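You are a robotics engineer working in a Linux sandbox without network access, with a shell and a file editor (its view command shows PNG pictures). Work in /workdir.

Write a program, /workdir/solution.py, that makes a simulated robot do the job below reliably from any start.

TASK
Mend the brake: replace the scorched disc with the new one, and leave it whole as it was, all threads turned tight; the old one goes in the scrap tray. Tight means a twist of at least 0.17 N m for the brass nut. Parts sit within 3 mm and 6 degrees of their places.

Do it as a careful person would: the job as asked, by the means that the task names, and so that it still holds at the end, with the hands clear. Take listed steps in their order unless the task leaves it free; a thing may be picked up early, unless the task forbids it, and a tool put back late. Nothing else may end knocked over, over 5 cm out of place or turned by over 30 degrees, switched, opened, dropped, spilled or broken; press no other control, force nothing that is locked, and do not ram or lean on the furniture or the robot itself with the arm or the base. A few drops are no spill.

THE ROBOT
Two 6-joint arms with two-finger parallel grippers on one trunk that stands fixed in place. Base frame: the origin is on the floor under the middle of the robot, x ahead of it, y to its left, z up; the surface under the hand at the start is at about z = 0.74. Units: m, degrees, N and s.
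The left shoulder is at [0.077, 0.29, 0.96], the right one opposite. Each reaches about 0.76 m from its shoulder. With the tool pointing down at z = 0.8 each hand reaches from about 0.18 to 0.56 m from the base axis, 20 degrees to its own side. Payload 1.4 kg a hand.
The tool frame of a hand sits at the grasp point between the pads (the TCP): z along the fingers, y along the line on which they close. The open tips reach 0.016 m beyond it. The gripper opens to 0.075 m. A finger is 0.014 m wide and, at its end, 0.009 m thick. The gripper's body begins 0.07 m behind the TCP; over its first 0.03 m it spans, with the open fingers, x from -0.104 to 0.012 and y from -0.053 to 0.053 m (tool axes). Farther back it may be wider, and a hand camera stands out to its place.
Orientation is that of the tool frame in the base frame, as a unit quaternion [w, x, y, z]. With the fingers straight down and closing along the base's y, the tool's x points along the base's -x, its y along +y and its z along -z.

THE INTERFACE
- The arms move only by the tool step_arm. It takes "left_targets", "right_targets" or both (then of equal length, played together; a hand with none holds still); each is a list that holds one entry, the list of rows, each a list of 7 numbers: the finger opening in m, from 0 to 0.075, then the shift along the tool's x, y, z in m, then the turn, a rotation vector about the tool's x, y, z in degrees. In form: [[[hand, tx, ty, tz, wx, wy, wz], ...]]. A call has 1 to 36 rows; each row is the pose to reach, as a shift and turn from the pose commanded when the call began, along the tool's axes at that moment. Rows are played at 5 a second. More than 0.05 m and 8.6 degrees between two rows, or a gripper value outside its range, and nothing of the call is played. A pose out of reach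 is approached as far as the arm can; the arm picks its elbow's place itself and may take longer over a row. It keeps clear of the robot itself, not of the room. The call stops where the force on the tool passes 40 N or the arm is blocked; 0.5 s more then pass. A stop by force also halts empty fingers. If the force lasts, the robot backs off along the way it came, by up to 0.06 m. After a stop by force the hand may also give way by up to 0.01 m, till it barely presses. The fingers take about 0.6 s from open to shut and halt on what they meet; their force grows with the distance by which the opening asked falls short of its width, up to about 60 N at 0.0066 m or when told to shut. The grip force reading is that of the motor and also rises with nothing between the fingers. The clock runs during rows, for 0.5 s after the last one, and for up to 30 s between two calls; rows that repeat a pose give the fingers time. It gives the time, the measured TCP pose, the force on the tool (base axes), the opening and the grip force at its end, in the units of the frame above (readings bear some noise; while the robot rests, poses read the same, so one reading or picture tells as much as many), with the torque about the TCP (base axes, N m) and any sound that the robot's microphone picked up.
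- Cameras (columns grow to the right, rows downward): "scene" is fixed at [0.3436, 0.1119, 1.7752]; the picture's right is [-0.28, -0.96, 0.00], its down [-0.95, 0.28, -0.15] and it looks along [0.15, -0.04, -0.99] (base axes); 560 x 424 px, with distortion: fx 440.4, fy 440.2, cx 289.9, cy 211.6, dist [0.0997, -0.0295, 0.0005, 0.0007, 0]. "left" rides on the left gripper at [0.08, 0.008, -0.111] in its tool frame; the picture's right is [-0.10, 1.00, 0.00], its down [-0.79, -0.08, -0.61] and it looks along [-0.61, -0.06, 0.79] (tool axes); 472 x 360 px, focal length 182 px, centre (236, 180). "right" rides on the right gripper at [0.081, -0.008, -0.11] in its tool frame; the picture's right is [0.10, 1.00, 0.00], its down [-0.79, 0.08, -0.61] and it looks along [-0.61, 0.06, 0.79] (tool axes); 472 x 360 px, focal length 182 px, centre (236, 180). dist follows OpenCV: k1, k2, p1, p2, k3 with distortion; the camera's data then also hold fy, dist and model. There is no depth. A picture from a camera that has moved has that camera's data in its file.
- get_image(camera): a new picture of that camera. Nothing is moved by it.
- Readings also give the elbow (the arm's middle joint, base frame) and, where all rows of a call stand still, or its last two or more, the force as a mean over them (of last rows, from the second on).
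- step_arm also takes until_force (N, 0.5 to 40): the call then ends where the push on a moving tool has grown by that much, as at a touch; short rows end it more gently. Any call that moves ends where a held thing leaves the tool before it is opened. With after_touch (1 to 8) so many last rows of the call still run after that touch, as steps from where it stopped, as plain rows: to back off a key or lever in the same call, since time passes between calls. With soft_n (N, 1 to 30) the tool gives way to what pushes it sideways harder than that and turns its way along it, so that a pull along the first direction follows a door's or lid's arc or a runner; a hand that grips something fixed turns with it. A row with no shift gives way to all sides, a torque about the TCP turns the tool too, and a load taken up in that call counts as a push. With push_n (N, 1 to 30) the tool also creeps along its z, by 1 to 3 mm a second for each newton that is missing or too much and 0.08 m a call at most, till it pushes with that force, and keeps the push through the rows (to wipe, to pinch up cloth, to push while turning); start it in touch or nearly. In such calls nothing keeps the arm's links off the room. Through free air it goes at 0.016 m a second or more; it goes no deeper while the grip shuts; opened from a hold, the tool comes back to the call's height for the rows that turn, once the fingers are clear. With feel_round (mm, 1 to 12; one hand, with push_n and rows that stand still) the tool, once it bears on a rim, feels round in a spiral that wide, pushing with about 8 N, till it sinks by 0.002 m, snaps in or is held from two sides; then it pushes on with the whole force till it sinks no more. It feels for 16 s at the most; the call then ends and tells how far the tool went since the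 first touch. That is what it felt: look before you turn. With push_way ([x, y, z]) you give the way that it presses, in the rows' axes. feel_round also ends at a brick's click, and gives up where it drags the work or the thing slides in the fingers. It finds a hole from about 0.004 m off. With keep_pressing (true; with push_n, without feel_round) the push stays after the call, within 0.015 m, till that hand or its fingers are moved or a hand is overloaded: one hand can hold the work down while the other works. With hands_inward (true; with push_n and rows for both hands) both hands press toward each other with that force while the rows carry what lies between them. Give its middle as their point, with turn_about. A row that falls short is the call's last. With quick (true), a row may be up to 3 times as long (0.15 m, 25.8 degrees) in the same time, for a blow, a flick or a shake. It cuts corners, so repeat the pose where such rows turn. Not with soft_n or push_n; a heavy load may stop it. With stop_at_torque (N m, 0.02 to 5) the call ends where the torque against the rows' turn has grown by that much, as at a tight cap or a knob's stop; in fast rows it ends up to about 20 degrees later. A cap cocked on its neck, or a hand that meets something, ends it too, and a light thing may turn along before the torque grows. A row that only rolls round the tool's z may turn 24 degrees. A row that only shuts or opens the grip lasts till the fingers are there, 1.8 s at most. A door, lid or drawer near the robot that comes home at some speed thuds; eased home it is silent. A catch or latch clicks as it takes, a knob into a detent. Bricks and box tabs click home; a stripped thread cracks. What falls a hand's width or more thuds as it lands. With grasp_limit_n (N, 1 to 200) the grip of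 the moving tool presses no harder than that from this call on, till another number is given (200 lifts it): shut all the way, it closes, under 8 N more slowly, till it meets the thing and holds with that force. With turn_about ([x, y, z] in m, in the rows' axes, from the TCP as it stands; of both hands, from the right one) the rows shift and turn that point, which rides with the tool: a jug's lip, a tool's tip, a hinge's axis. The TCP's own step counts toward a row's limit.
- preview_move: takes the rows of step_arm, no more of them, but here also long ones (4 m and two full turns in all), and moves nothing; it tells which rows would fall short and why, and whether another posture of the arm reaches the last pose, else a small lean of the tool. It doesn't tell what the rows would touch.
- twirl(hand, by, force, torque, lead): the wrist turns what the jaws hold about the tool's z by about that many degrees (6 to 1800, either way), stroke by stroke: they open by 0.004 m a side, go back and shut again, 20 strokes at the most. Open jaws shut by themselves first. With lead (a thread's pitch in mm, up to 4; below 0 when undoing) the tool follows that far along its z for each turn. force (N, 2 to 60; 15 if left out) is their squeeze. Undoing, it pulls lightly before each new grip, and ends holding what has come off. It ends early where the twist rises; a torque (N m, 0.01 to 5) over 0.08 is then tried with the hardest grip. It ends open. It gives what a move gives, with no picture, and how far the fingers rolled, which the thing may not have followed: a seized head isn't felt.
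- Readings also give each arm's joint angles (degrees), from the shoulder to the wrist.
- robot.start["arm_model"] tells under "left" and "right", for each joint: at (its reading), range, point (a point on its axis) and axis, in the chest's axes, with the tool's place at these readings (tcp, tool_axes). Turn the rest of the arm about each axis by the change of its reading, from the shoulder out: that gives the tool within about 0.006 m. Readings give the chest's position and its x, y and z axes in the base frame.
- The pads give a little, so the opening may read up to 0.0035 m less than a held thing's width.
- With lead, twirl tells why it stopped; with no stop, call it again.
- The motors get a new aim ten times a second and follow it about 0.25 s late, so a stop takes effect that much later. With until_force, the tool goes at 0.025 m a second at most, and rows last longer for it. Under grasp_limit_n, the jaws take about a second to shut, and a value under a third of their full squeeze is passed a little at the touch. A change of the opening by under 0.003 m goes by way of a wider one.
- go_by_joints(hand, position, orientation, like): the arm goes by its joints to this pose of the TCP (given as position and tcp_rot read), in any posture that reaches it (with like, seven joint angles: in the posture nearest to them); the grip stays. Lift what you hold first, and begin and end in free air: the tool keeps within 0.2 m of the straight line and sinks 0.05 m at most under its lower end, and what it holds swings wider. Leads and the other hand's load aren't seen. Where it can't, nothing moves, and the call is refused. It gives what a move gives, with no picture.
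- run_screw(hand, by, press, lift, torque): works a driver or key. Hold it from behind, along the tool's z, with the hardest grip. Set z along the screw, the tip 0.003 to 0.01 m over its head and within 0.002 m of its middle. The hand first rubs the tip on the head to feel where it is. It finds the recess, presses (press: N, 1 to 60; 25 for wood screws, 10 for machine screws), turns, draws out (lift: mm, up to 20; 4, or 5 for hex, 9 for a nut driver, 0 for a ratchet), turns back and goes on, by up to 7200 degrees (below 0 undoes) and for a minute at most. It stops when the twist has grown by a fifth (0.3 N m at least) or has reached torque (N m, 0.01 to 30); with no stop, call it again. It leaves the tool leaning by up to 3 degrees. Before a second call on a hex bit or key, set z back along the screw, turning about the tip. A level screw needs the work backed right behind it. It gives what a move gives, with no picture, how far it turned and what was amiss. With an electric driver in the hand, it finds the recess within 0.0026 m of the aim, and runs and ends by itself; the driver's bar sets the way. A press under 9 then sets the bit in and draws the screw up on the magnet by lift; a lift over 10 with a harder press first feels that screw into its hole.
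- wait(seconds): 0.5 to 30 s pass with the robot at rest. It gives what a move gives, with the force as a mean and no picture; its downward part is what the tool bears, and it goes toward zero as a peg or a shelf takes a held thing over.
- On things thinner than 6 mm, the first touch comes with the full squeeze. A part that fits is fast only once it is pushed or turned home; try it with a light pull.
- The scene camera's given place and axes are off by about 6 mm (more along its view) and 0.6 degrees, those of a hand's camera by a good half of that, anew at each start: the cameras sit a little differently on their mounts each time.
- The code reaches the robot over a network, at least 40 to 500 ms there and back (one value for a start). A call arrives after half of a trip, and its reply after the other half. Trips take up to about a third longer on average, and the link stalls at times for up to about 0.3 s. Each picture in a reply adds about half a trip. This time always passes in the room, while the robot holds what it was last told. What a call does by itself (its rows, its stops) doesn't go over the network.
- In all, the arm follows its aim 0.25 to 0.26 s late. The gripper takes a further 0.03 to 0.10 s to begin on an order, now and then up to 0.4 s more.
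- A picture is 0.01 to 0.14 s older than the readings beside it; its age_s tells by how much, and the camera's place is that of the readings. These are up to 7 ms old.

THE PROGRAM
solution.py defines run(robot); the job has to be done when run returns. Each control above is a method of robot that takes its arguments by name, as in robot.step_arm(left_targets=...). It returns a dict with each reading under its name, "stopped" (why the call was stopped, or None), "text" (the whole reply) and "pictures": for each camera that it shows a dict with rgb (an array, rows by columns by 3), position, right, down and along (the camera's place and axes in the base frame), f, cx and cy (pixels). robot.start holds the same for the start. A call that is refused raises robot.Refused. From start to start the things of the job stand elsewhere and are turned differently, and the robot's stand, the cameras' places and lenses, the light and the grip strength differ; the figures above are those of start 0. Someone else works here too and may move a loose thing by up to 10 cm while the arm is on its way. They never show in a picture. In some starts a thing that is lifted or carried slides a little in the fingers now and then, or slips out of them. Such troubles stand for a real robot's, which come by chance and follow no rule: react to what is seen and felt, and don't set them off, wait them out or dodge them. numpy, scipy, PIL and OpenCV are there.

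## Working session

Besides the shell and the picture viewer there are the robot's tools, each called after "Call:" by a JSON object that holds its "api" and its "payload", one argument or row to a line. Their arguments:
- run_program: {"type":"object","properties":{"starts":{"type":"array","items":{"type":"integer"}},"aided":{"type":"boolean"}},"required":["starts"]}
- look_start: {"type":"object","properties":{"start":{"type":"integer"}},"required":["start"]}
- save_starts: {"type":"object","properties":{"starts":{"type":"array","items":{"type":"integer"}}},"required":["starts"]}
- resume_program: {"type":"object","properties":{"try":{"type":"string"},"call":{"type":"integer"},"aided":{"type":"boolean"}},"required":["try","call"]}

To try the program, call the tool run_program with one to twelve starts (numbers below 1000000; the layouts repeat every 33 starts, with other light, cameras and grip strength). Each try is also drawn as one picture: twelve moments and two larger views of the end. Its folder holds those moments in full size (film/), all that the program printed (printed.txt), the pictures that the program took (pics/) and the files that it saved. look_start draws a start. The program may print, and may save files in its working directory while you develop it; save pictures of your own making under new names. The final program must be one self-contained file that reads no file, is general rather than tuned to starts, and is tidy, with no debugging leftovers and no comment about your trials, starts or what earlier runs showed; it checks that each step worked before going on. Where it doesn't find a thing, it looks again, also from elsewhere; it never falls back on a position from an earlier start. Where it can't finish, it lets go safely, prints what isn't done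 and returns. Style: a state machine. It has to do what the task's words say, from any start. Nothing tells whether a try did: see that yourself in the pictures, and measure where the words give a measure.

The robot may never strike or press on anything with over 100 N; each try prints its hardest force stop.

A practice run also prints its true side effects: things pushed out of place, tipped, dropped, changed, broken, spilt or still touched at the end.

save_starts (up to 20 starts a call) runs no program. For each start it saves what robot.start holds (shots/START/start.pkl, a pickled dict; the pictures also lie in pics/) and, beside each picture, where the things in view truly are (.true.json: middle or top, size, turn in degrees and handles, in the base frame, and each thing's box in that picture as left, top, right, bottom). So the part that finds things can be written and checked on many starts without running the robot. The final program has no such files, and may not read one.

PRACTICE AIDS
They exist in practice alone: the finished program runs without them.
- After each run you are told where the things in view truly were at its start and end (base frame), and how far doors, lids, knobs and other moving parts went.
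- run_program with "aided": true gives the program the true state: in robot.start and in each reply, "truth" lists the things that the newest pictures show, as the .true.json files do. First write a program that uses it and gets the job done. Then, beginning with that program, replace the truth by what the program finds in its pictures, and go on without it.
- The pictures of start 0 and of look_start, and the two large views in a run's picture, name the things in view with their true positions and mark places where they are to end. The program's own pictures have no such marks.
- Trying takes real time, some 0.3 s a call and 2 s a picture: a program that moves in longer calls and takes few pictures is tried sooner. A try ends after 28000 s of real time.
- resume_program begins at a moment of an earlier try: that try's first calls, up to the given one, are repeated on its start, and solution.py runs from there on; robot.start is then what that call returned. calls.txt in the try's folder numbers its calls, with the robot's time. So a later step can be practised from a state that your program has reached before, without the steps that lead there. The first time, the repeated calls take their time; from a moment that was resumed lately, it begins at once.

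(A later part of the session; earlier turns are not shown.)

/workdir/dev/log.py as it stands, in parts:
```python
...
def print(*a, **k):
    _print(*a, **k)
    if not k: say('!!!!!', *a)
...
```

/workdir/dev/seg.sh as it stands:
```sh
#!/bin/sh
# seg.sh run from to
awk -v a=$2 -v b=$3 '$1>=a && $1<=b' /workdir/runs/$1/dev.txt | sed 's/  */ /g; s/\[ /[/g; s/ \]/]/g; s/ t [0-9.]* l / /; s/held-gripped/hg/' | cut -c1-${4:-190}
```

```bash
cd /workdir; sed -n '779,905p' runs/028_start312/dev.txt | cut -c1-200; ls runs/028_start312
```

```text
551 ===== run_down nut real 1845
552 stand_round<run_down t 1261.0 l [367.8 126.9 821.8] y71 [-0.9  0.2  0.5 -0.5  0.   0.1] F [-3.6, 2.0, 0.7] Mz -0.05 op 0.0435 0.0 
553    truth D 405 160 774 y-151
553  see brake ok q [0.6] 389.9 164.5 740.1 y0.2 t0.2
553  sits nut q 0.63 rise 5.5 tilt 0.0 count 5.4
554 seize<stroke t 1263.3 l [368.5 126.7 821. ] y72 [-1.1 -0.7  0.4 -0.3  0.1  0.3] F [-3.2, 1.9, 5.7] Mz -0.01 op 0.0231 20.7 
555 stroke<run_down t 1269.7 l [372.6 132.6 821.2] y-129 [-0.1 -0.5  1.1  0.   0.2  0. ] F [-2.3, 2.7, 0.1] Mz 0.01 op 0.023 20.4 
556 stand_round<run_down t 1274.5 l [370.2 124.8 821. ] y71 [ 0.6 -2.5  0.9 -0.3  0.1  0. ] F [-4.6, 1.6, 0.1] Mz -0.06 op 0.0441 0.0 
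557    truth N 444 160 798 y-129 | N 385 127 803 y15
557  see brake ok q [0.6] 390.4 164.8 740.5 y0.1 t0.3
557  sits nut q 0.66 rise 4.9 tilt 0.0 count 4.9
558 trim<stand_round t 1275.8 l [371.9 126.1 821.3] y71 [ 2.  -1.5  1.  -0.2 -0.3  0.1] F [3.2, -2.7, -0.7] Mz 0.02 op 0.0441 0.0 
559 seize<stroke t 1278.2 l [368.5 127.6 819.3] y71 [-1.3 -0.  -1.   0.1  0.2 -0.3] F [5.1, -2.2, 0.9] Mz -0.06 op 0.023 21.3 
560 stroke<run_down t 1284.6 l [371.6 132.3 818.2] y-129 [-1.4 -1.  -1.5 -0.4  0.4 -0.2] F [-3.7, 2.7, 0.9] Mz 0.03 op 0.023 21.1 
561 stand_round<run_down t 1289.8 l [370.3 126.2 820.5] y71 [ 0.5 -1.4  0.7 -0.4  0.2 -0.1] F [-4.3, 2.5, 0.2] Mz 0.0 op 0.0437 0.0 
562    truth N 385 127 803 y175
562  see brake ok q [0.6] 390.3 165.0 740.4 y0.1 t0.4
562  sits nut q 0.65 rise 4.4 tilt 0.0 count 4.3
563 seize<stroke t 1292.2 l [369.5 126.4 820.2] y71 [-0.1 -1.4  0.6 -0.3  0.2  0.3] F [3.7, -1.2, 4.1] Mz 0.0 op 0.0231 21.5 
564 stroke<run_down t 1297.8 l [372.4 132.6 819.5] y-129 [-0.3 -0.8  0.5 -0.2  0.4  0.1] F [-4.8, 3.3, -0.5] Mz 0.05 op 0.0231 21.4 
565 stand_round<run_down t 1303.0 l [368.8 126.9 820.3] y71 [-0.8 -0.8  1.3 -0.6 -0.1 -0.1] F [-4.6, 2.4, 1.0] Mz -0.01 op 0.0439 0.1 
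566    truth N 385 127 802 y-25
566  see brake ok q [0.61] 390.0 164.7 740.2 y0.1 t0.3
566  sits nut q 0.66 rise 3.8 tilt 0.0 count 3.8
567 seize<stroke t 1305.5 l [368.5 127.  819.5] y71 [-1.1 -0.5  0.5 -0.2  0.5  0.3] F [-3.2, 3.2, 4.1] Mz -0.03 op 0.0231 20.8 
568 stroke<run_down t 1311.5 l [372.5 132.4 819.2] y-129 [-0.3 -0.8  0.7 -0.1  0.2  0.1] F [-4.5, 1.6, 0.7] Mz 0.02 op 0.0231 20.7 
569 stand_round<run_down t 1316.8 l [368.7 125.9 819.8] y71 [-0.9 -1.6  1.3 -0.4  0.2 -0.1] F [-3.9, 2.0, 1.4] Mz -0.07 op 0.044 0.1 
570    truth N 385 127 802 y134
570  see brake ok q [0.61] 390.2 164.8 740.3 y0.0 t0.3
570  sits nut q 0.64 rise 3.3 tilt 0.0 count 3.2
571 seize<stroke t 1319.1 l [369.1 126.2 818.8] y71 [-0.5 -1.3  0.3 -0.3  0.1 -0.1] F [1.0, -0.5, 9.1] Mz 0.08 op 0.0229 21.3 
572 stroke<run_down t 1323.5 l [372.9 132.8 818.9] y-129 [ 0.2 -0.5  1.  -0.1  0.   0.2] F [-4.0, 1.3, 0.3] Mz 0.05 op 0.0229 21.4 
573 stand_round<run_down t 1328.3 l [369.2 125.8 818.5] y71 [-0.4 -1.7  0.3 -0.4  0.1  0. ] F [-3.4, 2.0, 0.3] Mz -0.06 op 0.0439 0.0 
574    truth N 385 127 801 y-66 | B 405 160 767 y-91
574  see brake ok q [0.61] 389.7 164.9 740.3 y-0.0 t0.2
574  sits nut q 0.65 rise 2.7 tilt 0.0 count 2.7
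575 seize<stroke t 1330.8 l [368.6 126.5 818.7] y71 [-0.7 -1.2  0.4 -0.1  0.2  0.2] F [4.2, -3.7, 4.0] Mz 0.09 op 0.0229 21.2 
576 stroke<run_down t 1335.2 l [372.5 133.3 818. ] y-129 [ 0.  -0.2  0.2  0.1  0.1 -0.2] F [-3.3, 2.7, 0.0] Mz 0.03 op 0.0229 21.0 
577 stand_round<run_down t 1340.0 l [370.1 126.  818.9] y71 [ 0.8 -1.8  0.5 -0.4  0.1 -0.1] F [-4.8, 2.0, 0.2] Mz -0.04 op 0.0441 0.0 
578    truth N 385 127 801 y94 | T 371 -54 754 y-69
578  see brake ok q [0.61] 390.1 164.6 740.4 y0.1 t0.2
578  sits nut q 0.66 rise 2.1 tilt 0.0 count 2.1
579 seize<stroke t 1342.3 l [369.3 126.8 819.1] y71 [-0.4 -0.6  0.7 -0.2  0.3  0.3] F [3.0, -2.8, 3.6] Mz -0.04 op 0.0227 21.5 
580 stroke<run_down t 1348.3 l [372.3 133.1 818.3] y-129 [-0.6 -0.1  0.5  0.1  0.3  0.2] F [-3.6, 3.0, 0.9] Mz 0.05 op 0.0227 21.1 
581 stand_round<run_down t 1353.5 l [368.9 125.8 819. ] y71 [-0.7 -1.6  0.6 -0.3  0.2 -0.1] F [-3.8, 1.6, -0.3] Mz 0.01 op 0.044 0.1 
582    truth N 385 127 800 y-106
582  see brake ok q [0.61] 389.7 164.5 740.3 y0.0 t0.2
582  sits nut q 0.64 rise 1.5 tilt 0.0 count 1.6
583 seize<stroke t 1355.9 l [369.1 126.1 818.3] y71 [-0.2 -1.3 -0.1 -0.2  0.1  0.1] F [2.8, -2.1, 9.3] Mz 0.07 op 0.0231 20.6 
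584 stroke<run_down t 1360.3 l [372.6 133.2 818.2] y-129 [ 0.1  0.1  0.4  0.1  0.2 -0.2] F [-4.4, 2.7, 0.0] Mz 0.02 op 0.0231 20.8 
585 stand_round<run_down t 1365.5 l [368.4 125.5 819. ] y71 [-0.9 -1.9  0.6 -0.4  0.2  0.2] F [-3.6, 1.8, 0.6] Mz 0.0 op 0.0441 0.1 
586    truth P 405 160 788 y-90 | N 385 127 799 y55
586  see brake ok q [0.62] 390.0 164.6 740.4 y-0.0 t0.2
586  sits nut q 0.70 rise 1.0 tilt 0.0 count 1.0
587 seize<stroke t 1367.8 l [368.5 125.8 817.2] y71 [-1.  -1.7 -1.2 -0.1  0.5 -0.3] F [-3.3, 0.8, 11.6] Mz 0.01 op 0.0225 27.6 
589 stroke<run_down t 1380.6 l [372.9 133.3 817.8] y-129 [ 0.3  0.1  0.   0.3  0.3 -0.2] F [-4.3, 3.9, 0.2] Mz 0.06 op 0.0225 27.4 
590 stand_round<run_down t 1385.8 l [368.7 126.5 818.8] y71 [-0.7 -0.9  0.4 -0.4  0.   0.1] F [-3.9, 2.0, 1.0] Mz -0.03 op 0.0438 0.0 
591    truth N 386 194 798 y26 | N 385 127 799 y-143
591  see brake ok q [0.61] 390.1 164.6 740.3 y-0.1 t0.2
591  sits nut q 0.66 rise 0.5 tilt 0.0 count 0.4
592 seize<stroke t 1388.0 l [367.9 126.8 817.1] y71 [-1.6 -0.6 -1.2 -0.1  0.4  0. ] F [-2.7, 0.8, 11.6] Mz -0.07 op 0.0229 26.8 
594    >> step_arm stopped in row 6 (left hand): the torque grew by the amount asked; the commanded pose is now the measured one
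594 stroke<run_down t 1402.8 l [372.3 132.7 817.2] y-126 [-0.4 -0.4 -0.5 -0.3  0.2  2.5] F [0.5, 0.8, 2.9] Mz -0.15 op 0.0226 26.3 
595 grip<leave<run_down t 1403.8 l [372.5 132.7 817.3] y-126  F [-1.0, 0.2, -0.2] Mz -0.06 op 0.0435 0.0 
596 withdraw<leave t 1405.6 l [371.6 134.  841.6] y-126 [-1.   1.2 -4.   0.4  0.6  0.2] F [-0.4, 1.0, -2.0] Mz -0.06 op 0.0435 0.1 
596 ===== tighten nut real 2114
597 stand_round<tighten t 1411.8 l [364.7 129.1 845. ] y7 [-2.6 -1.2  1.7 -0.1  0.3  0.8] F [0.3, 0.5, 2.7] Mz -0.05 op 0.0435 0.0 
598    truth D 405 160 774 y-151 | N 385 127 798 y25 | O 374 -51 748 y-80
598  see brake ok q [0.61] 390.9 164.0 740.1 y0.0 t0.3
598  sits nut q 0.67 rise -0.1 tilt 0.0 count 0.0
599 stand_round<tighten t 1413.9 l [365.9 132.6 818.5] y6 [-2.2  3.   0.5  0.3  0.4 -0.1] F [-1.1, 0.1, 1.3] Mz 0.04 op 0.0435 0.1 
600    truth N 444 160 798 y-129
600  see brake ok q [0.62] 390.8 163.7 740.2 y-0.3 t0.2
600  sits nut q 0.65 rise 0.1 tilt 0.0 count 0.0
601 trim<stand_round t 1415.3 l [367.6 131.1 819.7] y7 [-0.1  1.6  1.6 -0.   0.1  0.5] F [-3.9, 2.5, 0.0] Mz -0.03 op 0.0435 0.2 
602 tighten<tighten t 1417.2 l [366.6 130.3 819.6] y-3 [-1.2  0.3  1.5  0.2  0.   0.4] F [2.8, -2.0, -0.7] Mz 0.01 op 0.0435 0.1 
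603 seize<tighten t 1418.8 l [365.8 130.2 816.4] y-3 [-2.   0.2 -1.7  0.1  0.5 -0.2] F [-4.4, 1.2, 15.5] Mz 0.08 op 0.0222 55.9 
604 tighten<tighten t 1420.6 l [365.6 130.3 817.2] y-7 [-2.2  0.  -1.  -0.4  0.1  1.4] F [0.5, -2.4, 11.1] Mz 0.27 op 0.0223 55.5 
605 tighten<tighten t 1422.4 l [365.4 130.4 816. ] y-12 [-2.5 -0.2 -2.1 -0.3  0.7  1.5] F [-0.4, -0.7, 17.3] Mz 0.36 op 0.0223 55.7 
606 ease<tighten t 1423.6 l [366.5 130.7 818. ] y-12 [ 1.2  0.3  1.9 -0.  -0.3  0. ] F [1.5, -0.6, 6.6] Mz 0.12 op 0.0223 56.3 
607 grip<leave<tighten t 1425.4 l [367.2 130.8 818.6] y-12  F [-0.3, 0.3, 0.2] Mz 0.0 op 0.0443 0.1 
608 withdraw<leave t 1427.2 l [366.1 131.3 844.4] y-12 [-1.1  0.6 -1.2  0.1  0.1 -0.2] F [0.4, -0.6, -2.8] Mz 0.04 op 0.0443 0.0 
608 ===== tighten nut real 2141
609 stand_round<tighten t 1430.6 l [369.6 197.6 843.9] y17 [ 1.4  1.2  0.4 -0.2 -0.1  0.1] F [1.3, -0.8, 2.5] Mz -0.04 op 0.0443 0.0 
610    truth N 385 127 798 y19
610  see brake ok q [0.66] 390.9 164.3 739.2 y-0.1 t0.4
610  sits nut q 0.71 rise 0.1 tilt 0.0 count 0.0
611 stand_round<tighten t 1432.7 l [369.5 196.1 820. ] y17 [ 1.1 -0.6  2.4 -0.2 -0.3  0.1] F [0.4, 0.1, 1.6] Mz -0.01 op 0.0443 0.2 
612  see brake ok q [0.59] 391.1 163.6 739.2 y-0.1 t0.4
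612  sits nut q 0.63 rise 0.1 tilt 0.0 count 0.0
613 trim<stand_round t 1434.1 l [368.5 195.1 819.1] y17 [ 0.1 -0.9  1.6 -0.2 -0.2 -0. ] F [0.1, 1.3, 3.1] Mz -0.01 op 0.0443 0.1 
614 tighten<tighten t 1436.1 l [368.5 197.  818.8] y7 [ 0.2  0.4  1.2  0.1  0.1 -0. ] F [4.1, -0.5, -1.3] Mz 0.03 op 0.0443 0.0 
615 seize<tighten t 1437.7 l [367.4 196.7 815.6] y7 [-0.9  0.1 -1.9  0.1  0.3  0. ] F [-0.4, 1.7, 16.8] Mz -0.01 op 0.0223 56.0 
616 tighten<tighten t 1439.2 l [367.5 196.7 816.4] y3 [-0.8 -0.1 -1.2 -0.1  0.1  1.4] F [3.1, -2.0, 11.8] Mz 0.29 op 0.0223 56.4 
617 tighten<tighten t 1441.0 l [367.4 196.8 816.5] y-1 [-0.9 -0.3 -1.  -0.1  0.1  1.9] F [2.9, -1.3, 11.0] Mz 0.37 op 0.0223 55.7 
618 ease<tighten t 1442.2 l [368.1 197.  817.4] y-1 [ 0.7  0.2  0.9 -0.  -0.2 -0. ] F [1.2, -0.2, 4.8] Mz 0.12 op 0.0223 55.8 
619 grip<leave<tighten t 1443.6 l [368.5 197.2 817.9] y-1  F [0.3, 0.7, 0.0] Mz 0.0 op 0.0446 0.1 
620 withdraw<leave t 1445.4 l [371.5 196.7 845. ] y-2 [ 3.  -0.6 -0.6 -0.1 -0.2 -0.4] F [0.5, -0.5, -3.0] Mz 0.01 op 0.0446 0.0 
620 ===== tighten nut real 2166
621 stand_round<tighten t 1448.3 l [428.8 161.2 845.3] y15 [ 2.  -1.1  2.9 -0.4 -0.6  0.1] F [0.2, -0.6, 1.9] Mz -0.04 op 0.0446 0.0 
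622    truth D 405 160 774 y-152 | N 386 194 798 y18
622  see brake ok q [0.64] 391.2 162.8 740.2 y-0.4 t0.1
622  sits nut q 0.77 rise -0.1 tilt 0.0 count 0.0
623 stand_round<tighten t 1450.5 l [425.8 160.6 820.1] y15 [-1.1 -0.9  1.7 -0.2 -0.1 -0.1] F [1.4, 0.2, 2.3] Mz -0.01 op 0.0446 0.0 
624    truth B 405 160 767 y-91
624  see brake ok q [0.6] 390.9 162.6 740.6 y-0.4 t0.3
624  sits nut q 0.68 rise -0.1 tilt 0.0 count 0.0
625 tighten<tighten t 1452.6 l [426.6 160.7 820.5] y5 [-0.2 -1.1  1.9  0.1 -0.5 -0. ] F [4.9, -1.9, -0.5] Mz 0.03 op 0.0446 0.0 
626 seize<tighten t 1454.2 l [424.9 162.2 816.7] y5 [-1.9  0.3 -1.9  0.3  0.1 -0.1] F [-2.2, -0.3, 15.5] Mz 0.07 op 0.0227 55.5 
627 tighten<tighten t 1455.8 l [425.2 162.  816.3] y1 [-1.6 -0.1 -2.3  0.1  0.4  1.5] F [1.8, -1.7, 17.4] Mz 0.26 op 0.0227 55.9 
628 tighten<tighten t 1457.6 l [425.4 162.1 817.6] y-4 [-1.4 -0.3 -1.  -0.2  0.2  1.1] F [3.1, -1.1, 11.6] Mz 0.29 op 0.0226 56.2 
629 tighten<tighten t 1459.4 l [425.7 162.4 815.8] y-10 [-1.2 -0.3 -2.8 -0.1  0.5  0.7] F [1.4, -0.5, 18.2] Mz 0.23 op 0.0226 56.5 
630 tighten<tighten t 1461.2 l [425.7 162.6 816.9] y-14 [-1.2 -0.3 -1.7 -0.1  0.2  1.4] F [3.2, -2.0, 12.1] Mz 0.32 op 0.0225 55.8 
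631 ease<tighten t 1462.3 l [426.1 162.5 818.1] y-14 [ 0.4 -0.1  1.1 -0.1 -0.1 -0.1] F [-3.3, 0.7, 2.8] Mz 0.06 op 0.0225 55.8 
632 grip<leave<tighten t 1463.7 l [426.6 163.4 818.9] y-14  F [1.3, 0.2, 0.3] Mz -0.01 op 0.0443 0.1 
633 withdraw<leave t 1465.5 l [425.  163.6 845.9] y-14 [-1.6  0.2  0.3  0.1  0.4 -0.5] F [-0.4, -1.1, -2.7] Mz 0.05 op 0.0443 0.0 
633 ===== inspect brake real 2197
634 inspect<attempt t 1468.3 l [386.9 165.5 867.3] y-23 [ 0.   1.2 -0.6  0.   0.1 -0.2] F [4.4, -1.8, -0.4] Mz 0.08 op 0.075 0.0 
635    truth P 405 160 788 y-91 | N 444 160 798 y-136 | N 386 195 798 y18
635  see brake ok q [0.68] 390.8 161.9 740.7 y-0.8 t0.2
635  sits nut q 0.78 rise -0.2 tilt 0.0 count 0.0
635  sits nut q 0.70 rise -0.1 tilt 0.0 count 0.0
635  sits nut q 0.80 rise 0.1 tilt 0.0 count 0.0
635 ===== finish brake real 2200
636 rest<finish t 1472.3 l [258.1 300.8 980.4] y-0 [-2.   0.8 -0.6 -0.  -0.  -0.2] F [0.7, -1.0, -2.2] Mz 0.01 op 0.075 0.0 
636 !!!!! The brake is mended.
calls.txt
ck_156.pkl
ck_17.pkl
ck_221.pkl
ck_241.pkl
ck_25.pkl
ck_259.pkl
ck_279.pkl
ck_306.pkl
ck_327.pkl
ck_355.pkl
ck_358.pkl
ck_374.pkl
ck_396.pkl
ck_417.pkl
ck_461.pkl
ck_482.pkl
ck_530.pkl
ck_551.pkl
ck_596.pkl
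ck_608.pkl
ck_620.pkl
ck_633.pkl
ck_635.pkl
ck_90.pkl
dev.txt
film
film.png
log_00.pkl
log_01.pkl
log_02.pkl
log_03.pkl
log_04.pkl
log_05.pkl
log_06.pkl
log_07.pkl
log_08.pkl
log_09.pkl
log_10.pkl
pics
printed.txt
solution.py
```

```bash
cd /workdir; cat > dev/t_end.py <<'EOF'
import sys, glob, pickle, numpy as np
for d in sorted(glob.glob('/workdir/runs/%s_start*' % sys.argv[1])):
    logs = sorted(glob.glob(d + '/log_*.pkl'))
    if not logs: continue
    first = pickle.load(open(logs[0], 'rb'))
    L = sum((pickle.load(open(f, 'rb')) for f in logs[-2:]), [])
    def nuts(L):
        for name, kw, o in L:
            n = [t for t in o.get('truth', []) if t['name'] == 'brass nut' and 'centre' in t]
            if len(n) == 3: return sorted([(round(t['centre'][0]*1000), round(t['centre'][1]*1000), round(t['centre'][2]*1000, 1), t.get('yaw'), t.get('tilt')) for t in n])
    print(d[-3:], 'start', [n[2:4] for n in nuts(first)], 'end', [n[2:] for n in nuts(L[::-1])])
EOF
python3 dev/t_end.py 028; python3 dev/t_end.py 025; python3 - <<'EOF'
import pickle
L = pickle.load(open('/workdir/runs/028_start312/log_10.pkl','rb'))
for name, kw, o in L[::-1]:
    if 'truth' in o and name=='get_image':
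        for t in o['truth']: print(t)
        break
EOF
```

```text
310 start [(798.0, -90.0), (798.0, -90.0), (798.0, -90.0)] end [(798.0, -47.0, 0), (798.0, 18.0, 0), (798.0, -94.0, 0)]
311 start [(798.0, -90.0), (798.0, -90.0), (798.0, -90.0)] end [(798.0, 24.0, 0), (798.0, 14.0, 0), (798.0, 22.0, 0)]
312 start [(798.0, -90.0), (798.0, -90.0), (798.0, -90.0)] end [(798.0, 19.0, 0), (798.0, 18.0, 0), (798.0, -136.0, 0)]
313 start [(798.0, -90.0), (798.0, -90.0), (798.0, -90.0)] end [(798.0, -40.0, 0), (798.0, 7.0, 0), (798.0, -80.0, 0)]
314 start [(798.0, -90.0), (798.0, -90.0), (798.0, -90.0)] end [(798.0, 17.0, 0), (798.0, 25.0, 0), (798.0, -57.0, 0)]
315 start [(798.0, -90.0), (798.0, -90.0), (798.0, -90.0)] end [(798.0, 19.0, 0), (798.0, 9.0, 0), (798.0, -83.0, 0)]
316 start [(798.0, -90.0), (798.0, -90.0), (798.0, -90.0)] end [(798.0, 36.0, 0), (798.0, 19.0, 0), (798.0, 20.0, 0)]
317 start [(798.0, -90.0), (798.0, -90.0), (798.0, -90.0)] end [(798.0, 24.0, 0), (798.0, 28.0, 0), (798.0, -62.0, 0)]
318 start [(798.0, -90.0), (798.0, -90.0), (798.0, -90.0)] end [(798.0, -10.0, 0), (798.0, 17.0, 0), (798.0, 17.0, 0)]
319 start [(798.0, -90.0), (798.0, -90.0), (798.0, -90.0)] end [(798.0, 16.0, 0), (798.0, 24.0, 0), (798.0, 27.0, 0)]
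320 start [(798.0, -90.0), (798.0, -90.0), (798.0, -90.0)] end [(798.0, -51.0, 0), (798.0, 19.0, 0), (798.0, -86.0, 0)]
321 start [(798.0, -90.0), (798.0, -90.0), (798.0, -90.0)] end [(798.0, 19.0, 0), (798.0, 24.0, 0), (798.0, -51.0, 0)]
300 start [(798.0, -90.0), (798.0, -90.0), (798.0, -90.0)] end [(798.0, -38.0, 0), (798.0, -108.0, 0), (798.0, -82.0, 0)]
301 start [(798.0, -90.0), (798.0, -90.0), (798.0, -90.0)] end [(798.0, 16.0, 0), (798.0, 3.0, 0), (798.0, -57.0, 0)]
302 start [(798.0, -90.0), (798.0, -90.0), (798.0, -90.0)] end [(753.0, -124.0, 180), (753.0, -21.0, 0), (798.0, -90.0, 0)]
303 start [(798.0, -90.0), (798.0, -90.0), (798.0, -90.0)] end [(798.0, 24.0, 0), (798.0, 20.0, 0), (798.0, -59.0, 0)]
304 start [(798.0, -90.0), (798.0, -90.0), (798.0, -90.0)] end [(798.0, -2.0, 0), (798.0, -85.0, 0), (798.0, -94.0, 0)]
305 start [(798.0, -90.0), (798.0, -90.0), (798.0, -90.0)] end [(798.0, -56.0, 0), (798.0, 20.0, 0), (798.0, 2.0, 0)]
306 start [(798.0, -90.0), (798.0, -90.0), (798.0, -90.0)] end [(798.0, 16.0, 0), (798.0, 23.0, 0), (798.0, 3.0, 0)]
307 start [(798.0, -90.0), (798.0, -90.0), (798.0, -90.0)] end [(798.0, 10.0, 0), (798.0, 17.0, 0), (798.0, 23.0, 0)]
308 start [(798.0, -90.0), (798.0, -90.0), (798.0, -90.0)] end [(798.0, 19.0, 0), (798.0, 13.0, 0), (798.0, -74.0, 0)]
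309 start [(798.0, -90.0), (798.0, -90.0), (798.0, -90.0)] end [(798.0, 18.0, 0), (798.0, 21.0, 0), (798.0, 10.0, 0)]
{'name': 'new disc', 'centre': [0.405, 0.16, 0.774], 'size': [0.056, 0.056, 0.009], 'yaw': -152.0, 'tilt': 0, 'foot_top_z': [0.77, 0.779]}
{'name': 'end plate', 'centre': [0.405, 0.16, 0.788], 'size': [0.094, 0.094, 0.018], 'yaw': -91.0, 'tilt': 0, 'foot_top_z': [0.779, 0.797]}
{'name': 'brass nut', 'centre': [0.444, 0.16, 0.798], 'size': [0.024, 0.024, 0.026], 'yaw': -136.0, 'tilt': 0, 'foot_top_z': [0.785, 0.811]}
{'name': 'brass nut', 'centre': [0.386, 0.195, 0.798], 'size': [0.024, 0.024, 0.026], 'yaw': 18.0, 'tilt': 0, 'foot_top_z': [0.785, 0.811]}
{'name': 'brass nut', 'centre': [0.385, 0.127, 0.798], 'size': [0.024, 0.024, 0.026], 'yaw': 19.0, 'tilt': 0, 'foot_top_z': [0.785, 0.811]}
{'name': 'scorched disc', 'centre': [0.374, -0.051, 0.748], 'size': [0.056, 0.056, 0.009], 'yaw': -80.0, 'tilt': 0, 'foot_top_z': [0.744, 0.753]}
{'name': 'scrap tray', 'top': [0.371, -0.054, 0.744], 'size': [0.104, 0.104], 'yaw': -69.0}
{'name': 'brake body', 'centre': [0.405, 0.16, 0.767], 'size': [0.096, 0.096, 0.053], 'yaw': -91.0, 'tilt': 0, 'foot_top_z': [0.74, 0.793]}
{'name': 'scrap tray', 'centre': [0.371, -0.054, 0.754], 'size': [0.11, 0.11, 0.028], 'yaw': -69.0, 'tilt': 0, 'foot_top_z': [0.74, 0.768]}
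{'name': 'steel cycloid disc', 'centre': [0.334, -0.399, 0.744], 'size': [0.057, 0.058, 0.009], 'yaw': -55.0, 'tilt': 0, 'foot_top_z': [0.74, 0.749]}
{'name': 'bronze cycloid disc', 'centre': [0.335, -0.499, 0.744], 'size': [0.057, 0.058, 0.009], 'yaw': -75.0, 'tilt': 0, 'foot_top_z': [0.74, 0.749]}
{'name': 'output flange', 'centre': [0.435, -0.38, 0.769], 'size': [0.046, 0.046, 0.058], 'yaw': -80.0, 'tilt': 0, 'foot_top_z': [0.74, 0.798]}
{'name': 'eccentric cam', 'centre': [0.425, -0.45, 0.744], 'size': [0.022, 0.022, 0.009], 'yaw': 20.0, 'tilt': 0, 'foot_top_z': [0.74, 0.749]}
{'name': 'eccentric cam', 'centre': [0.425, -0.51, 0.744], 'size': [0.022, 0.022, 0.009], 'yaw': -50.0, 'tilt': 0, 'foot_top_z': [0.74, 0.749]}
{'name': 'brake leaflet', 'centre': [0.768, 0.126, 0.873], 'size': [0.42, 0.193, 0.265], 'yaw': -77.0, 'tilt': 0, 'foot_top_z': [0.74, 1.005]}
{'name': 'reducer base', 'centre': [0.395, -0.65, 0.761], 'size': [0.134, 0.098, 0.043], 'yaw': -90.0, 'tilt': 0, 'foot_top_z': [0.74, 0.783]}
```

View /workdir/runs/028_start312/film.png

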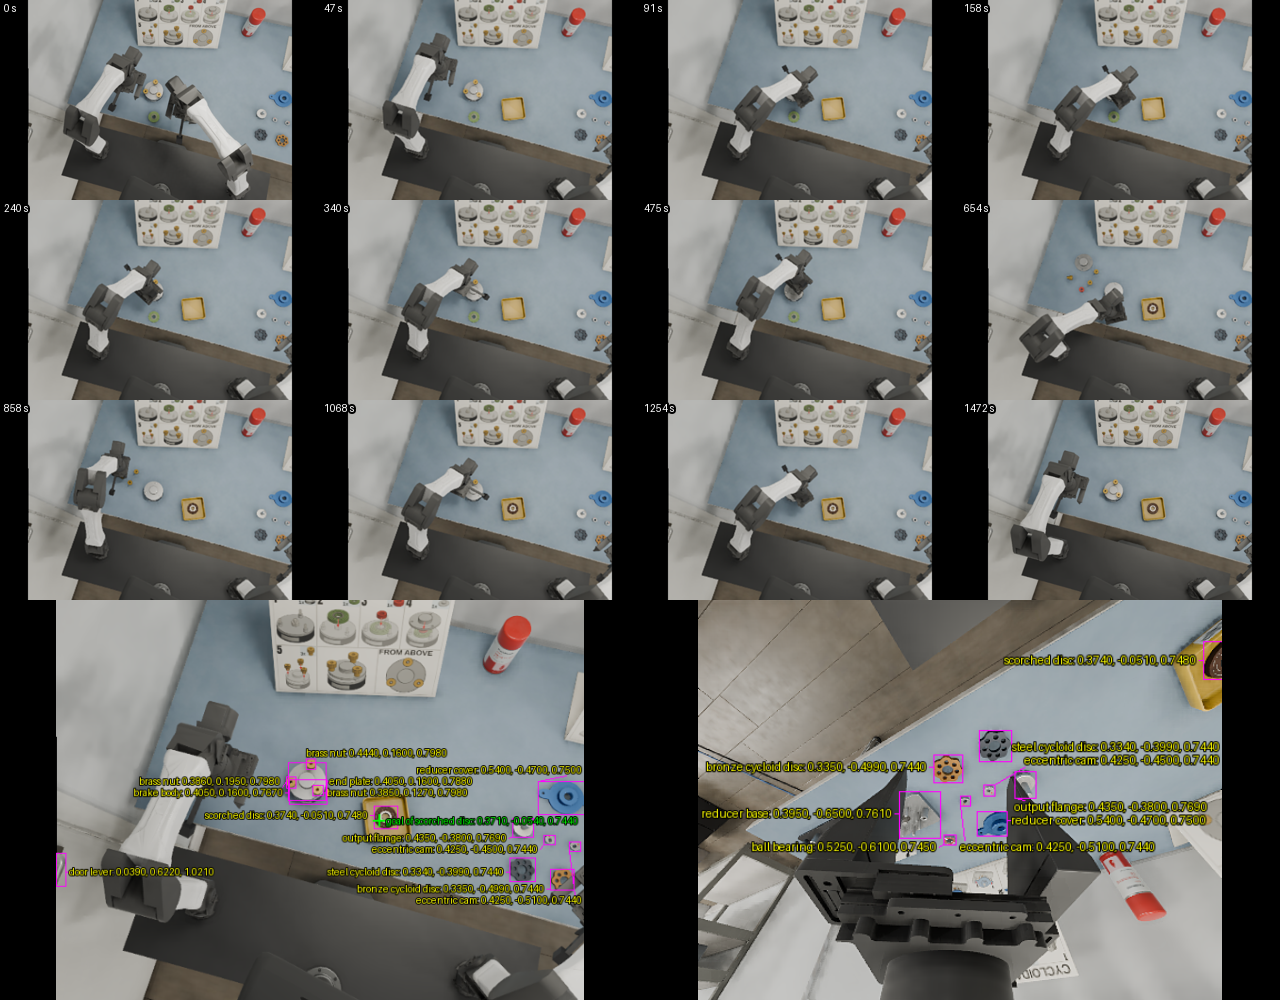

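```bash
cd /workdir; dev/seg.sh 028_start313 541 562 190; echo ------; dev/seg.sh 028_start320 474 490 190
```

```text
541 seize<stroke [595.9 154.1 817.9] y46 [-1.2 -0.1 -0.6 0. 0.2 -0.] F [6.3, -1.2, 2.4] Mz -0.05 op 0.0233 21.3 
542 stroke<run_down [600.7 167.6 815.9] y-75 [0. -0.6 -2.3 0.7 0.3 -0.4] F [-11.0, 0.0, -0.9] Mz 0.05 op 0.023 21.7 
543 stand_round<run_down [597.3 153.5 818.2] y45 [0.2 -0.6 -0.4 0.2 0. -0.1] F [-8.2, 4.7, 0.3] Mz -0.03 op 0.044 0.0 
544 truth C 556 160 784 y-94 | N 595 158 801 y96
544 see brake ok q [0.56] 564.3 162.0 740.7 y-2.2 t0.4
544 sits nut q 0.72 rise 2.4 tilt 0.0 count 2.4
545 seize<stroke [596.1 153.6 817.9] y46 [-1.2 -0.5 -0.7 0. 0.3 0.1] F [5.4, -2.2, 3.1] Mz 0.01 op 0.0231 21.3 
546 stroke<run_down [600.5 168.3 816.4] y-75 [-0.4 0.1 -1.9 0.7 0. -0.4] F [-9.3, -0.5, -1.5] Mz 0.06 op 0.0228 21.6 
547 stand_round<run_down [597.9 154.1 820.5] y46 [0.6 -0.1 2. 0. -0. 0.1] F [-6.3, 3.6, 0.2] Mz 0.01 op 0.0437 0.3 
548 truth D 557 160 774 y147 | C 556 160 784 y-95 | N 595 158 800 y-22
548 see brake ok q [0.55] 564.1 162.4 740.7 y-2.3 t0.4
548 sits nut q 0.72 rise 2.0 tilt 0.0 count 2.0
549 trim<stand_round [597.8 154.1 821.6] y45 [0.7 -0.4 3.1 -0. -0.1 -0.1] F [7.8, -3.8, -0.8] Mz 0.02 op 0.0437 0.1 
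550 trim<stand_round [595.3 154.7 816.3] y45 [-1.8 0.3 -2.2 0.2 0.5 -0.1] F [-3.9, 2.7, 0.6] Mz 0.0 op 0.0437 0.1 
551 trim<stand_round [600.8 152.4 823.3] y45 [3.7 -2. 4.8 -0.4 -0.7 0.] F [-1.3, 1.2, -2.2] Mz -0.03 op 0.0437 0.2 
551 !!!!! run_down: the fingers do not come round the nut
552 withdraw<recover [604. 151.2 844.3] y46 [3.3 -1.2 2. -0.3 -0.6 0.1] F [2.0, -0.5, -1.5] Mz -0.02 op 0.0437 0.1 
552 ===== run_down nut real 2019
553 stand_round<run_down [597.5 156. 844.1] y41 [0.4 0.6 0.3 0.4 0.1 0.1] F [8.5, -3.8, 0.4] Mz 0.03 op 0.0437 0.0 
554 truth P 557 160 788 y-93
554 see brake ok q [0.6] 564.2 162.7 741.4 y-2.4 t0.3
554 sits nut q 0.77 rise 1.9 tilt 0.0 count 2.0
555 stand_round<run_down [597.4 155.2 819.7] y40 [0.2 -0.5 0.2 0.1 -0.3 -0.2] F [0.5, -1.9, 2.9] Mz 0.06 op 0.0437 0.0 
556 truth T 541 -152 754 y-72
556 see brake ok q [0.56] 563.9 162.5 740.3 y-2.5 t0.4
556 sits nut q 0.74 rise 2.0 tilt 0.0 count 2.0
557 seize<stroke [596.5 154.8 817.3] y40 [-0.4 -0.6 -1.1 0.3 0.6 -0.3] F [-8.0, 2.7, 5.0] Mz 0.0 op 0.0223 21.0 
558 stroke<run_down [600.3 166.8 816.9] y-70 [0.2 -0.8 -1.2 0.2 -0.4 -0.5] F [-8.5, 0.2, -0.5] Mz 0.07 op 0.0229 22.2 
559 stand_round<run_down [595.9 156.8 818.4] y41 [-1. 1.4 -0. -0.1 0.2 0.1] F [-7.8, 3.5, 0.3] Mz -0.03 op 0.044 0.0 
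560 truth N 595 158 800 y-131
560 see brake ok q [0.57] 564.1 162.1 740.5 y-2.5 t0.3
560 sits nut q 0.76 rise 1.7 tilt 0.0 count 1.7
561 seize<stroke [596.3 155.1 817.9] y41 [-0.8 0. -0.7 -0.2 0.1 0.2] F [-6.9, 4.2, 4.5] Mz -0.03 op 0.0232 22.4 
562 stroke<run_down [600.2 167.1 817.1] y-70 [-0. -0.2 -1.1 0.3 0.1 -0.4] F [-5.6, 0.2, 0.2] Mz 0.04 op 0.0232 21.5 
------
474 start<start [580. 112.1 823.1] y25 [-2.9 1.2 0.9 0.1 0.6 -0.] F [-7.1, 2.9, 2.8] Mz -0.01 op 0.0231 30.7 rise 6.8
475 start<start [587.8 119.1 822.1] y-75 [-0.1 -2.6 -0.1 0.1 -0.3 -0.3] F [-3.1, -1.1, -0.4] Mz 0.08 op 0.0231 30.5 rise 5.9
476 truth N 595 109 804 y-157 | N 526 239 753 y-68
476 see brake ok q [0.64] 550.3 112.7 740.6 y-0.9 t0.3
476 sits nut q 0.81 rise 5.7 tilt 0.0 count 5.7
477 grip<let_go<let_stand [587.6 118.4 822.3] y-75 F [-1.3, 0.3, -0.4] Mz 0.01 op 0.0358 0.1 rise 5.6
477 ===== run_down nut real 1600
478 stand_round<run_down [584.8 105.9 826.5] y35 [1.7 -1.9 5.1 -0.6 -0.4 -0.] F [-6.4, 4.2, -0.6] Mz -0.02 op 0.0441 0.1 
479 truth O 583 -204 748 y-100
479 see brake ok q [0.6] 550.6 113.7 740.7 y-0.5 t0.2
479 sits nut q 0.75 rise 5.8 tilt 0.0 count 5.7
480 trim<stand_round [585. 106.3 826.1] y35 [1.6 -2.3 4.7 -0.5 -0.4 -0.1] F [-1.8, 1.3, 2.3] Mz 0.01 op 0.0441 0.0 
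481 trim<stand_round [584.9 106.3 825.9] y35 [1.5 -2.3 4.6 -0.5 -0.4 -0.1] F [-0.8, 1.3, 1.6] Mz 0.0 op 0.0441 0.0 
482 trim<stand_round [584.9 106.6 825.8] y35 [1.5 -2. 4.4 -0.4 -0.4 -0.] F [-1.5, 0.9, 0.7] Mz 0.01 op 0.0441 0.0 
482 !!!!! run_down: the fingers do not come round the nut
483 withdraw<recover [590.1 104.5 856.3] y35 [5.2 -2.1 13.4 -0.5 -1.3 -0.1] F [8.6, -5.0, 0.3] Mz 0.02 op 0.0441 0.1 
483 ===== run_down nut real 1610
484 stand_round<run_down [583.4 108. 848.] y35 [-0. -0.6 1.7 0.1 0. -0.] F [-2.9, 1.1, 1.0] Mz -0.03 op 0.0441 0.0 
485 truth N 476 264 753 y-31
485 see brake ok q [0.62] 550.7 113.8 740.5 y-0.5 t0.3
485 sits nut q 0.76 rise 5.6 tilt 0.0 count 5.7
486 stand_round<run_down [585. 107.3 823.8] y36 [1.4 -1.4 2.7 -0.3 -0.5 0.1] F [0.7, -1.1, 2.3] Mz -0.03 op 0.0441 0.0 
487 see brake ok q [0.58] 550.7 113.7 740.1 y-0.5 t0.3
487 sits nut q 0.72 rise 5.7 tilt 0.0 count 5.7
488 trim<stand_round [583.8 108.5 822.3] y35 [0.3 0. 1.5 0. -0.2 -0.1] F [-0.4, -0.9, 1.5] Mz 0.03 op 0.0441 0.1 
489 seize<stroke [582.7 108.4 819.7] y35 [-0.8 -0.1 -1.1 -0.1 0.2 -0.2] F [1.0, -2.4, 7.3] Mz 0.05 op 0.0228 25.3 
490 stroke<run_down [587.1 120.3 820.6] y-74 [-0.6 -0.2 0.1 0.1 -0.2 0.1] F [-8.7, 1.7, -0.8] Mz 0.07 op 0.0228 25.4 
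```

```bash
cd /workdir; dev/seg.sh 028_start314 336 375 190
```

```text
336 set_down<put t 833.6 r [626.1 -187.7 793.2] y11 [-0.6 -0.5 -2.5 -0.1 0.4 0.1] F [-1.1, -0.6, -2.7] Mz -0.04 op 0.0682 0.0 
337 grip<set_down<put t 835.0 r [626.8 -187.4 795.5] y11 F [2.2, -0.5, -2.6] Mz -0.06 op 0.0713 0.0 
338 set_down<put t 836.9 r [588.9 -193. 825.] y12 [1.2 1.4 -0.7 0.2 -0.2 0.4] F [-7.2, -1.6, -0.5] Mz 0.03 op 0.0713 0.1 
339 truth D 575 -56 744 y-121 | O 637 -187 748 y-101
339 see scorched disc ok q [0.93] 633.9 -185.6 742.9 y-10.0 t0.2
339 ===== fit new disc real 1208
340 rest<use t 843.3 r [224. -413.9 981.6] y-35 [0.1 0.9 0.6 0.2 -0.6 -0.] F [1.5, 0.8, -1.8] Mz -0.05 op 0.0713 0.1 
341 take<fetch [560.7 -52.7 787.4] y-28 [1.2 1.2 -1.4 0.1 -0. -0.1] F [1.5, 0.4, 1.4] Mz 0.02 op 0.071 0.0 
342 see new disc ok q [0.26 0.28 0.28 0.83 0.83] 580.4 -61.4 742.2 y29.3 t0.3
342 !!!!! fit: the new disc cannot be taken where it is
343 withdraw<recover [563.8 -53.9 847.1] y-28 [3.1 -1.2 4.1 -0.3 -0.4 -0.] F [4.4, -3.2, -1.4] Mz 0.05 op 0.071 0.1 
343 ===== fit new disc real 1222
344 rest<use [259.6 299.9 981.4] y-0 [-0.7 -0.1 0.4 -0.2 -0.4 -0.1] F [3.4, -0.5, 2.0] Mz 0.04 op 0.071 0.0 
345 take<pass_on t 866.3 r [574.8 -61.5 793.1] y25 [0.3 2.6 1.8 0.1 -0.2 0.3] F [1.2, -0.2, 2.5] Mz -0.07 op 0.0713 0.1 
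346 see new disc ok q [0.14 0.2 0.81] 570.7 -53.0 739.5 y29.1 t0.4
347 take<pass_on t 868.5 r [566.7 -55.6 789.8] y26 [1.9 0.3 1.1 -0. -0.3 0.] F [8.5, 2.8, -0.6] Mz 0.02 op 0.0713 0.1 
348 see new disc ok q [0.78] 571.4 -53.2 741.3 y28.9 t0.5
349 take<pass_on t 870.7 r [567.1 -54.3 774.7] y26 [1.6 1.7 2.2 0.1 -0.3 0.1] F [1.1, 0.3, 1.9] Mz 0.04 op 0.0713 0.0 
350 see new disc ok q [0.79] 570.3 -52.7 739.4 y29.3 t0.5
351 take<pass_on t 873.1 r [564.8 -54.5 759.6] y26 [0.4 1.1 1. 0.3 -0.2 0.1] F [2.2, 0.0, 1.5] Mz 0.02 op 0.0713 0.1 
352 see new disc ok q [0.77] 569.7 -52.8 739.8 y26.9 t0.4
353 grip<take<pass_on t 875.0 r [565. -54.5 759.2] y26 F [0.1, 0.0, 3.7] Mz -0.02 op 0.0537 36.6 
354 take<pass_on t 877.3 r [562.7 -55.7 767.4] y26 [-2.3 -1.3 -4.8 -0.3 0.7 0.1] F [0.3, -0.6, -1.9] Mz 0.02 op 0.0537 36.1 
355 withdraw<take t 880.0 r [562.2 -56.4 843.2] y26 [-0.5 -0.7 -1.5 0. 0.2 -0.] F [0.5, 0.3, -1.8] Mz 0.06 op 0.0537 36.2 
356 truth D 570 -57 826 y-121 t1
356 load new disc q [0.66 0.67] 566.4 -54.2 823.9 y28.2 t1.3 hg [0. 0.1 0.1 0.4 0.4 1.2]
356 landing [0.42 0. 0.74] yaw 40 pitch 24 tilt 0
357 put<park t 884.2 r [412.7 -4.8 794.1] y40 [-3.3 -1.6 -5. -0.9 0.5 0.1] F [0.4, -0.1, 1.2] Mz 0.07 op 0.0537 37.0 
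358 truth D 421 -5 777 y-107 t1 | C 592 244 745 y-35
358 load new disc q [0.71 0.7] 416.5 -1.8 774.8 y41.2 t1.2 hg [0.1 0.1 0.1 0.2 0.6 0.2]
358 landing [0.42 0. 0.74] yaw 40 pitch 25 tilt 0
359 set_down<put t 886.9 r [415.7 -4.1 764.4] y40 [-0.2 -0.8 -0.7 -0. 0.3 -0.] F [0.0, 0.6, 1.5] Mz -0.03 op 0.0537 36.7 
360 set_down<put t 888.8 r [417.1 -3.7 760.4] y40 [1.2 -0.3 3.3 0.1 -0.2 -0.2] F [-0.9, -2.9, 5.0] Mz 0.09 op 0.0537 36.6 
361 grip<let_go<set_down t 890.8 r [418. -3.8 761.5] y40 F [0.5, -0.3, 0.3] Mz 0.03 op 0.0682 0.1 
362 set_down<put t 893.1 r [418.8 -4.6 797.4] y39 [0.8 -0.7 1. -0.1 -0.4 -0.2] F [-0.4, 0.0, -2.4] Mz 0.03 op 0.0682 0.0 
363 grip<set_down<put t 894.5 r [418.2 -5. 797.3] y39 F [-0.3, -0.5, -2.9] Mz 0.06 op 0.0711 0.0 
364 truth D 427 -4 744 y-107 | N 465 216 753 y-74 | N 517 238 753 y-25
364 see new disc ok q [0.8] 422.7 0.3 742.6 y44.0 t0.5
365 rest<use t 901.0 r [223.4 -413.7 978.7] y-35 [-0.5 1.1 -2.3 0.8 0.1 -0.] F [-2.4, 2.2, -2.0] Mz -0.06 op 0.0711 0.0 
366 take<fetch [417.4 2.7 791.5] y-16 [1. 0.6 -0.2 0. -0.2 0.3] F [0.5, -0.1, 2.2] Mz -0.04 op 0.071 0.1 
367 truth N 478 273 753 y-26
367 see new disc ok q [0.23 0.83 0.83] 430.8 -6.8 741.5 y42.0 t0.1
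368 take<fetch [424.8 -5.4 791.4] y-18 [0.2 -0.6 0.7 -0.1 -0.2 0.] F [-5.1, 3.9, 0.9] Mz 0.06 op 0.071 0.1 
369 see new disc ok q [0.84] 431.0 -7.7 741.3 y42.0 t0.1
370 take<fetch [425.2 -6.5 773.1] y-18 [0.3 -0.8 0.7 -0.1 -0.1 -0.3] F [0.9, -0.7, 2.2] Mz 0.02 op 0.071 0.1 
371 see new disc ok q [0.83] 430.5 -7.8 741.6 y42.7 t0.1
372 take<fetch [425.4 -5.6 761.] y-18 [1.1 0.1 0.2 -0.1 -0.3 0.2] F [0.0, -0.9, 1.7] Mz -0.04 op 0.071 0.2 
373 see new disc ok q [0.82] 430.5 -7.3 741.5 y41.0 t0.1
374 grip<take<fetch [424.9 -5.1 759.2] y-18 F [-0.3, -0.5, 3.2] Mz -0.01 op 0.0548 36.5 
375 take<fetch [424.6 -3.4 770.] y-18 [-0.3 1.7 -2.2 0.4 0.2 0.1] F [-1.3, -0.7, -3.6] Mz -0.01 op 0.0548 36.2 
```

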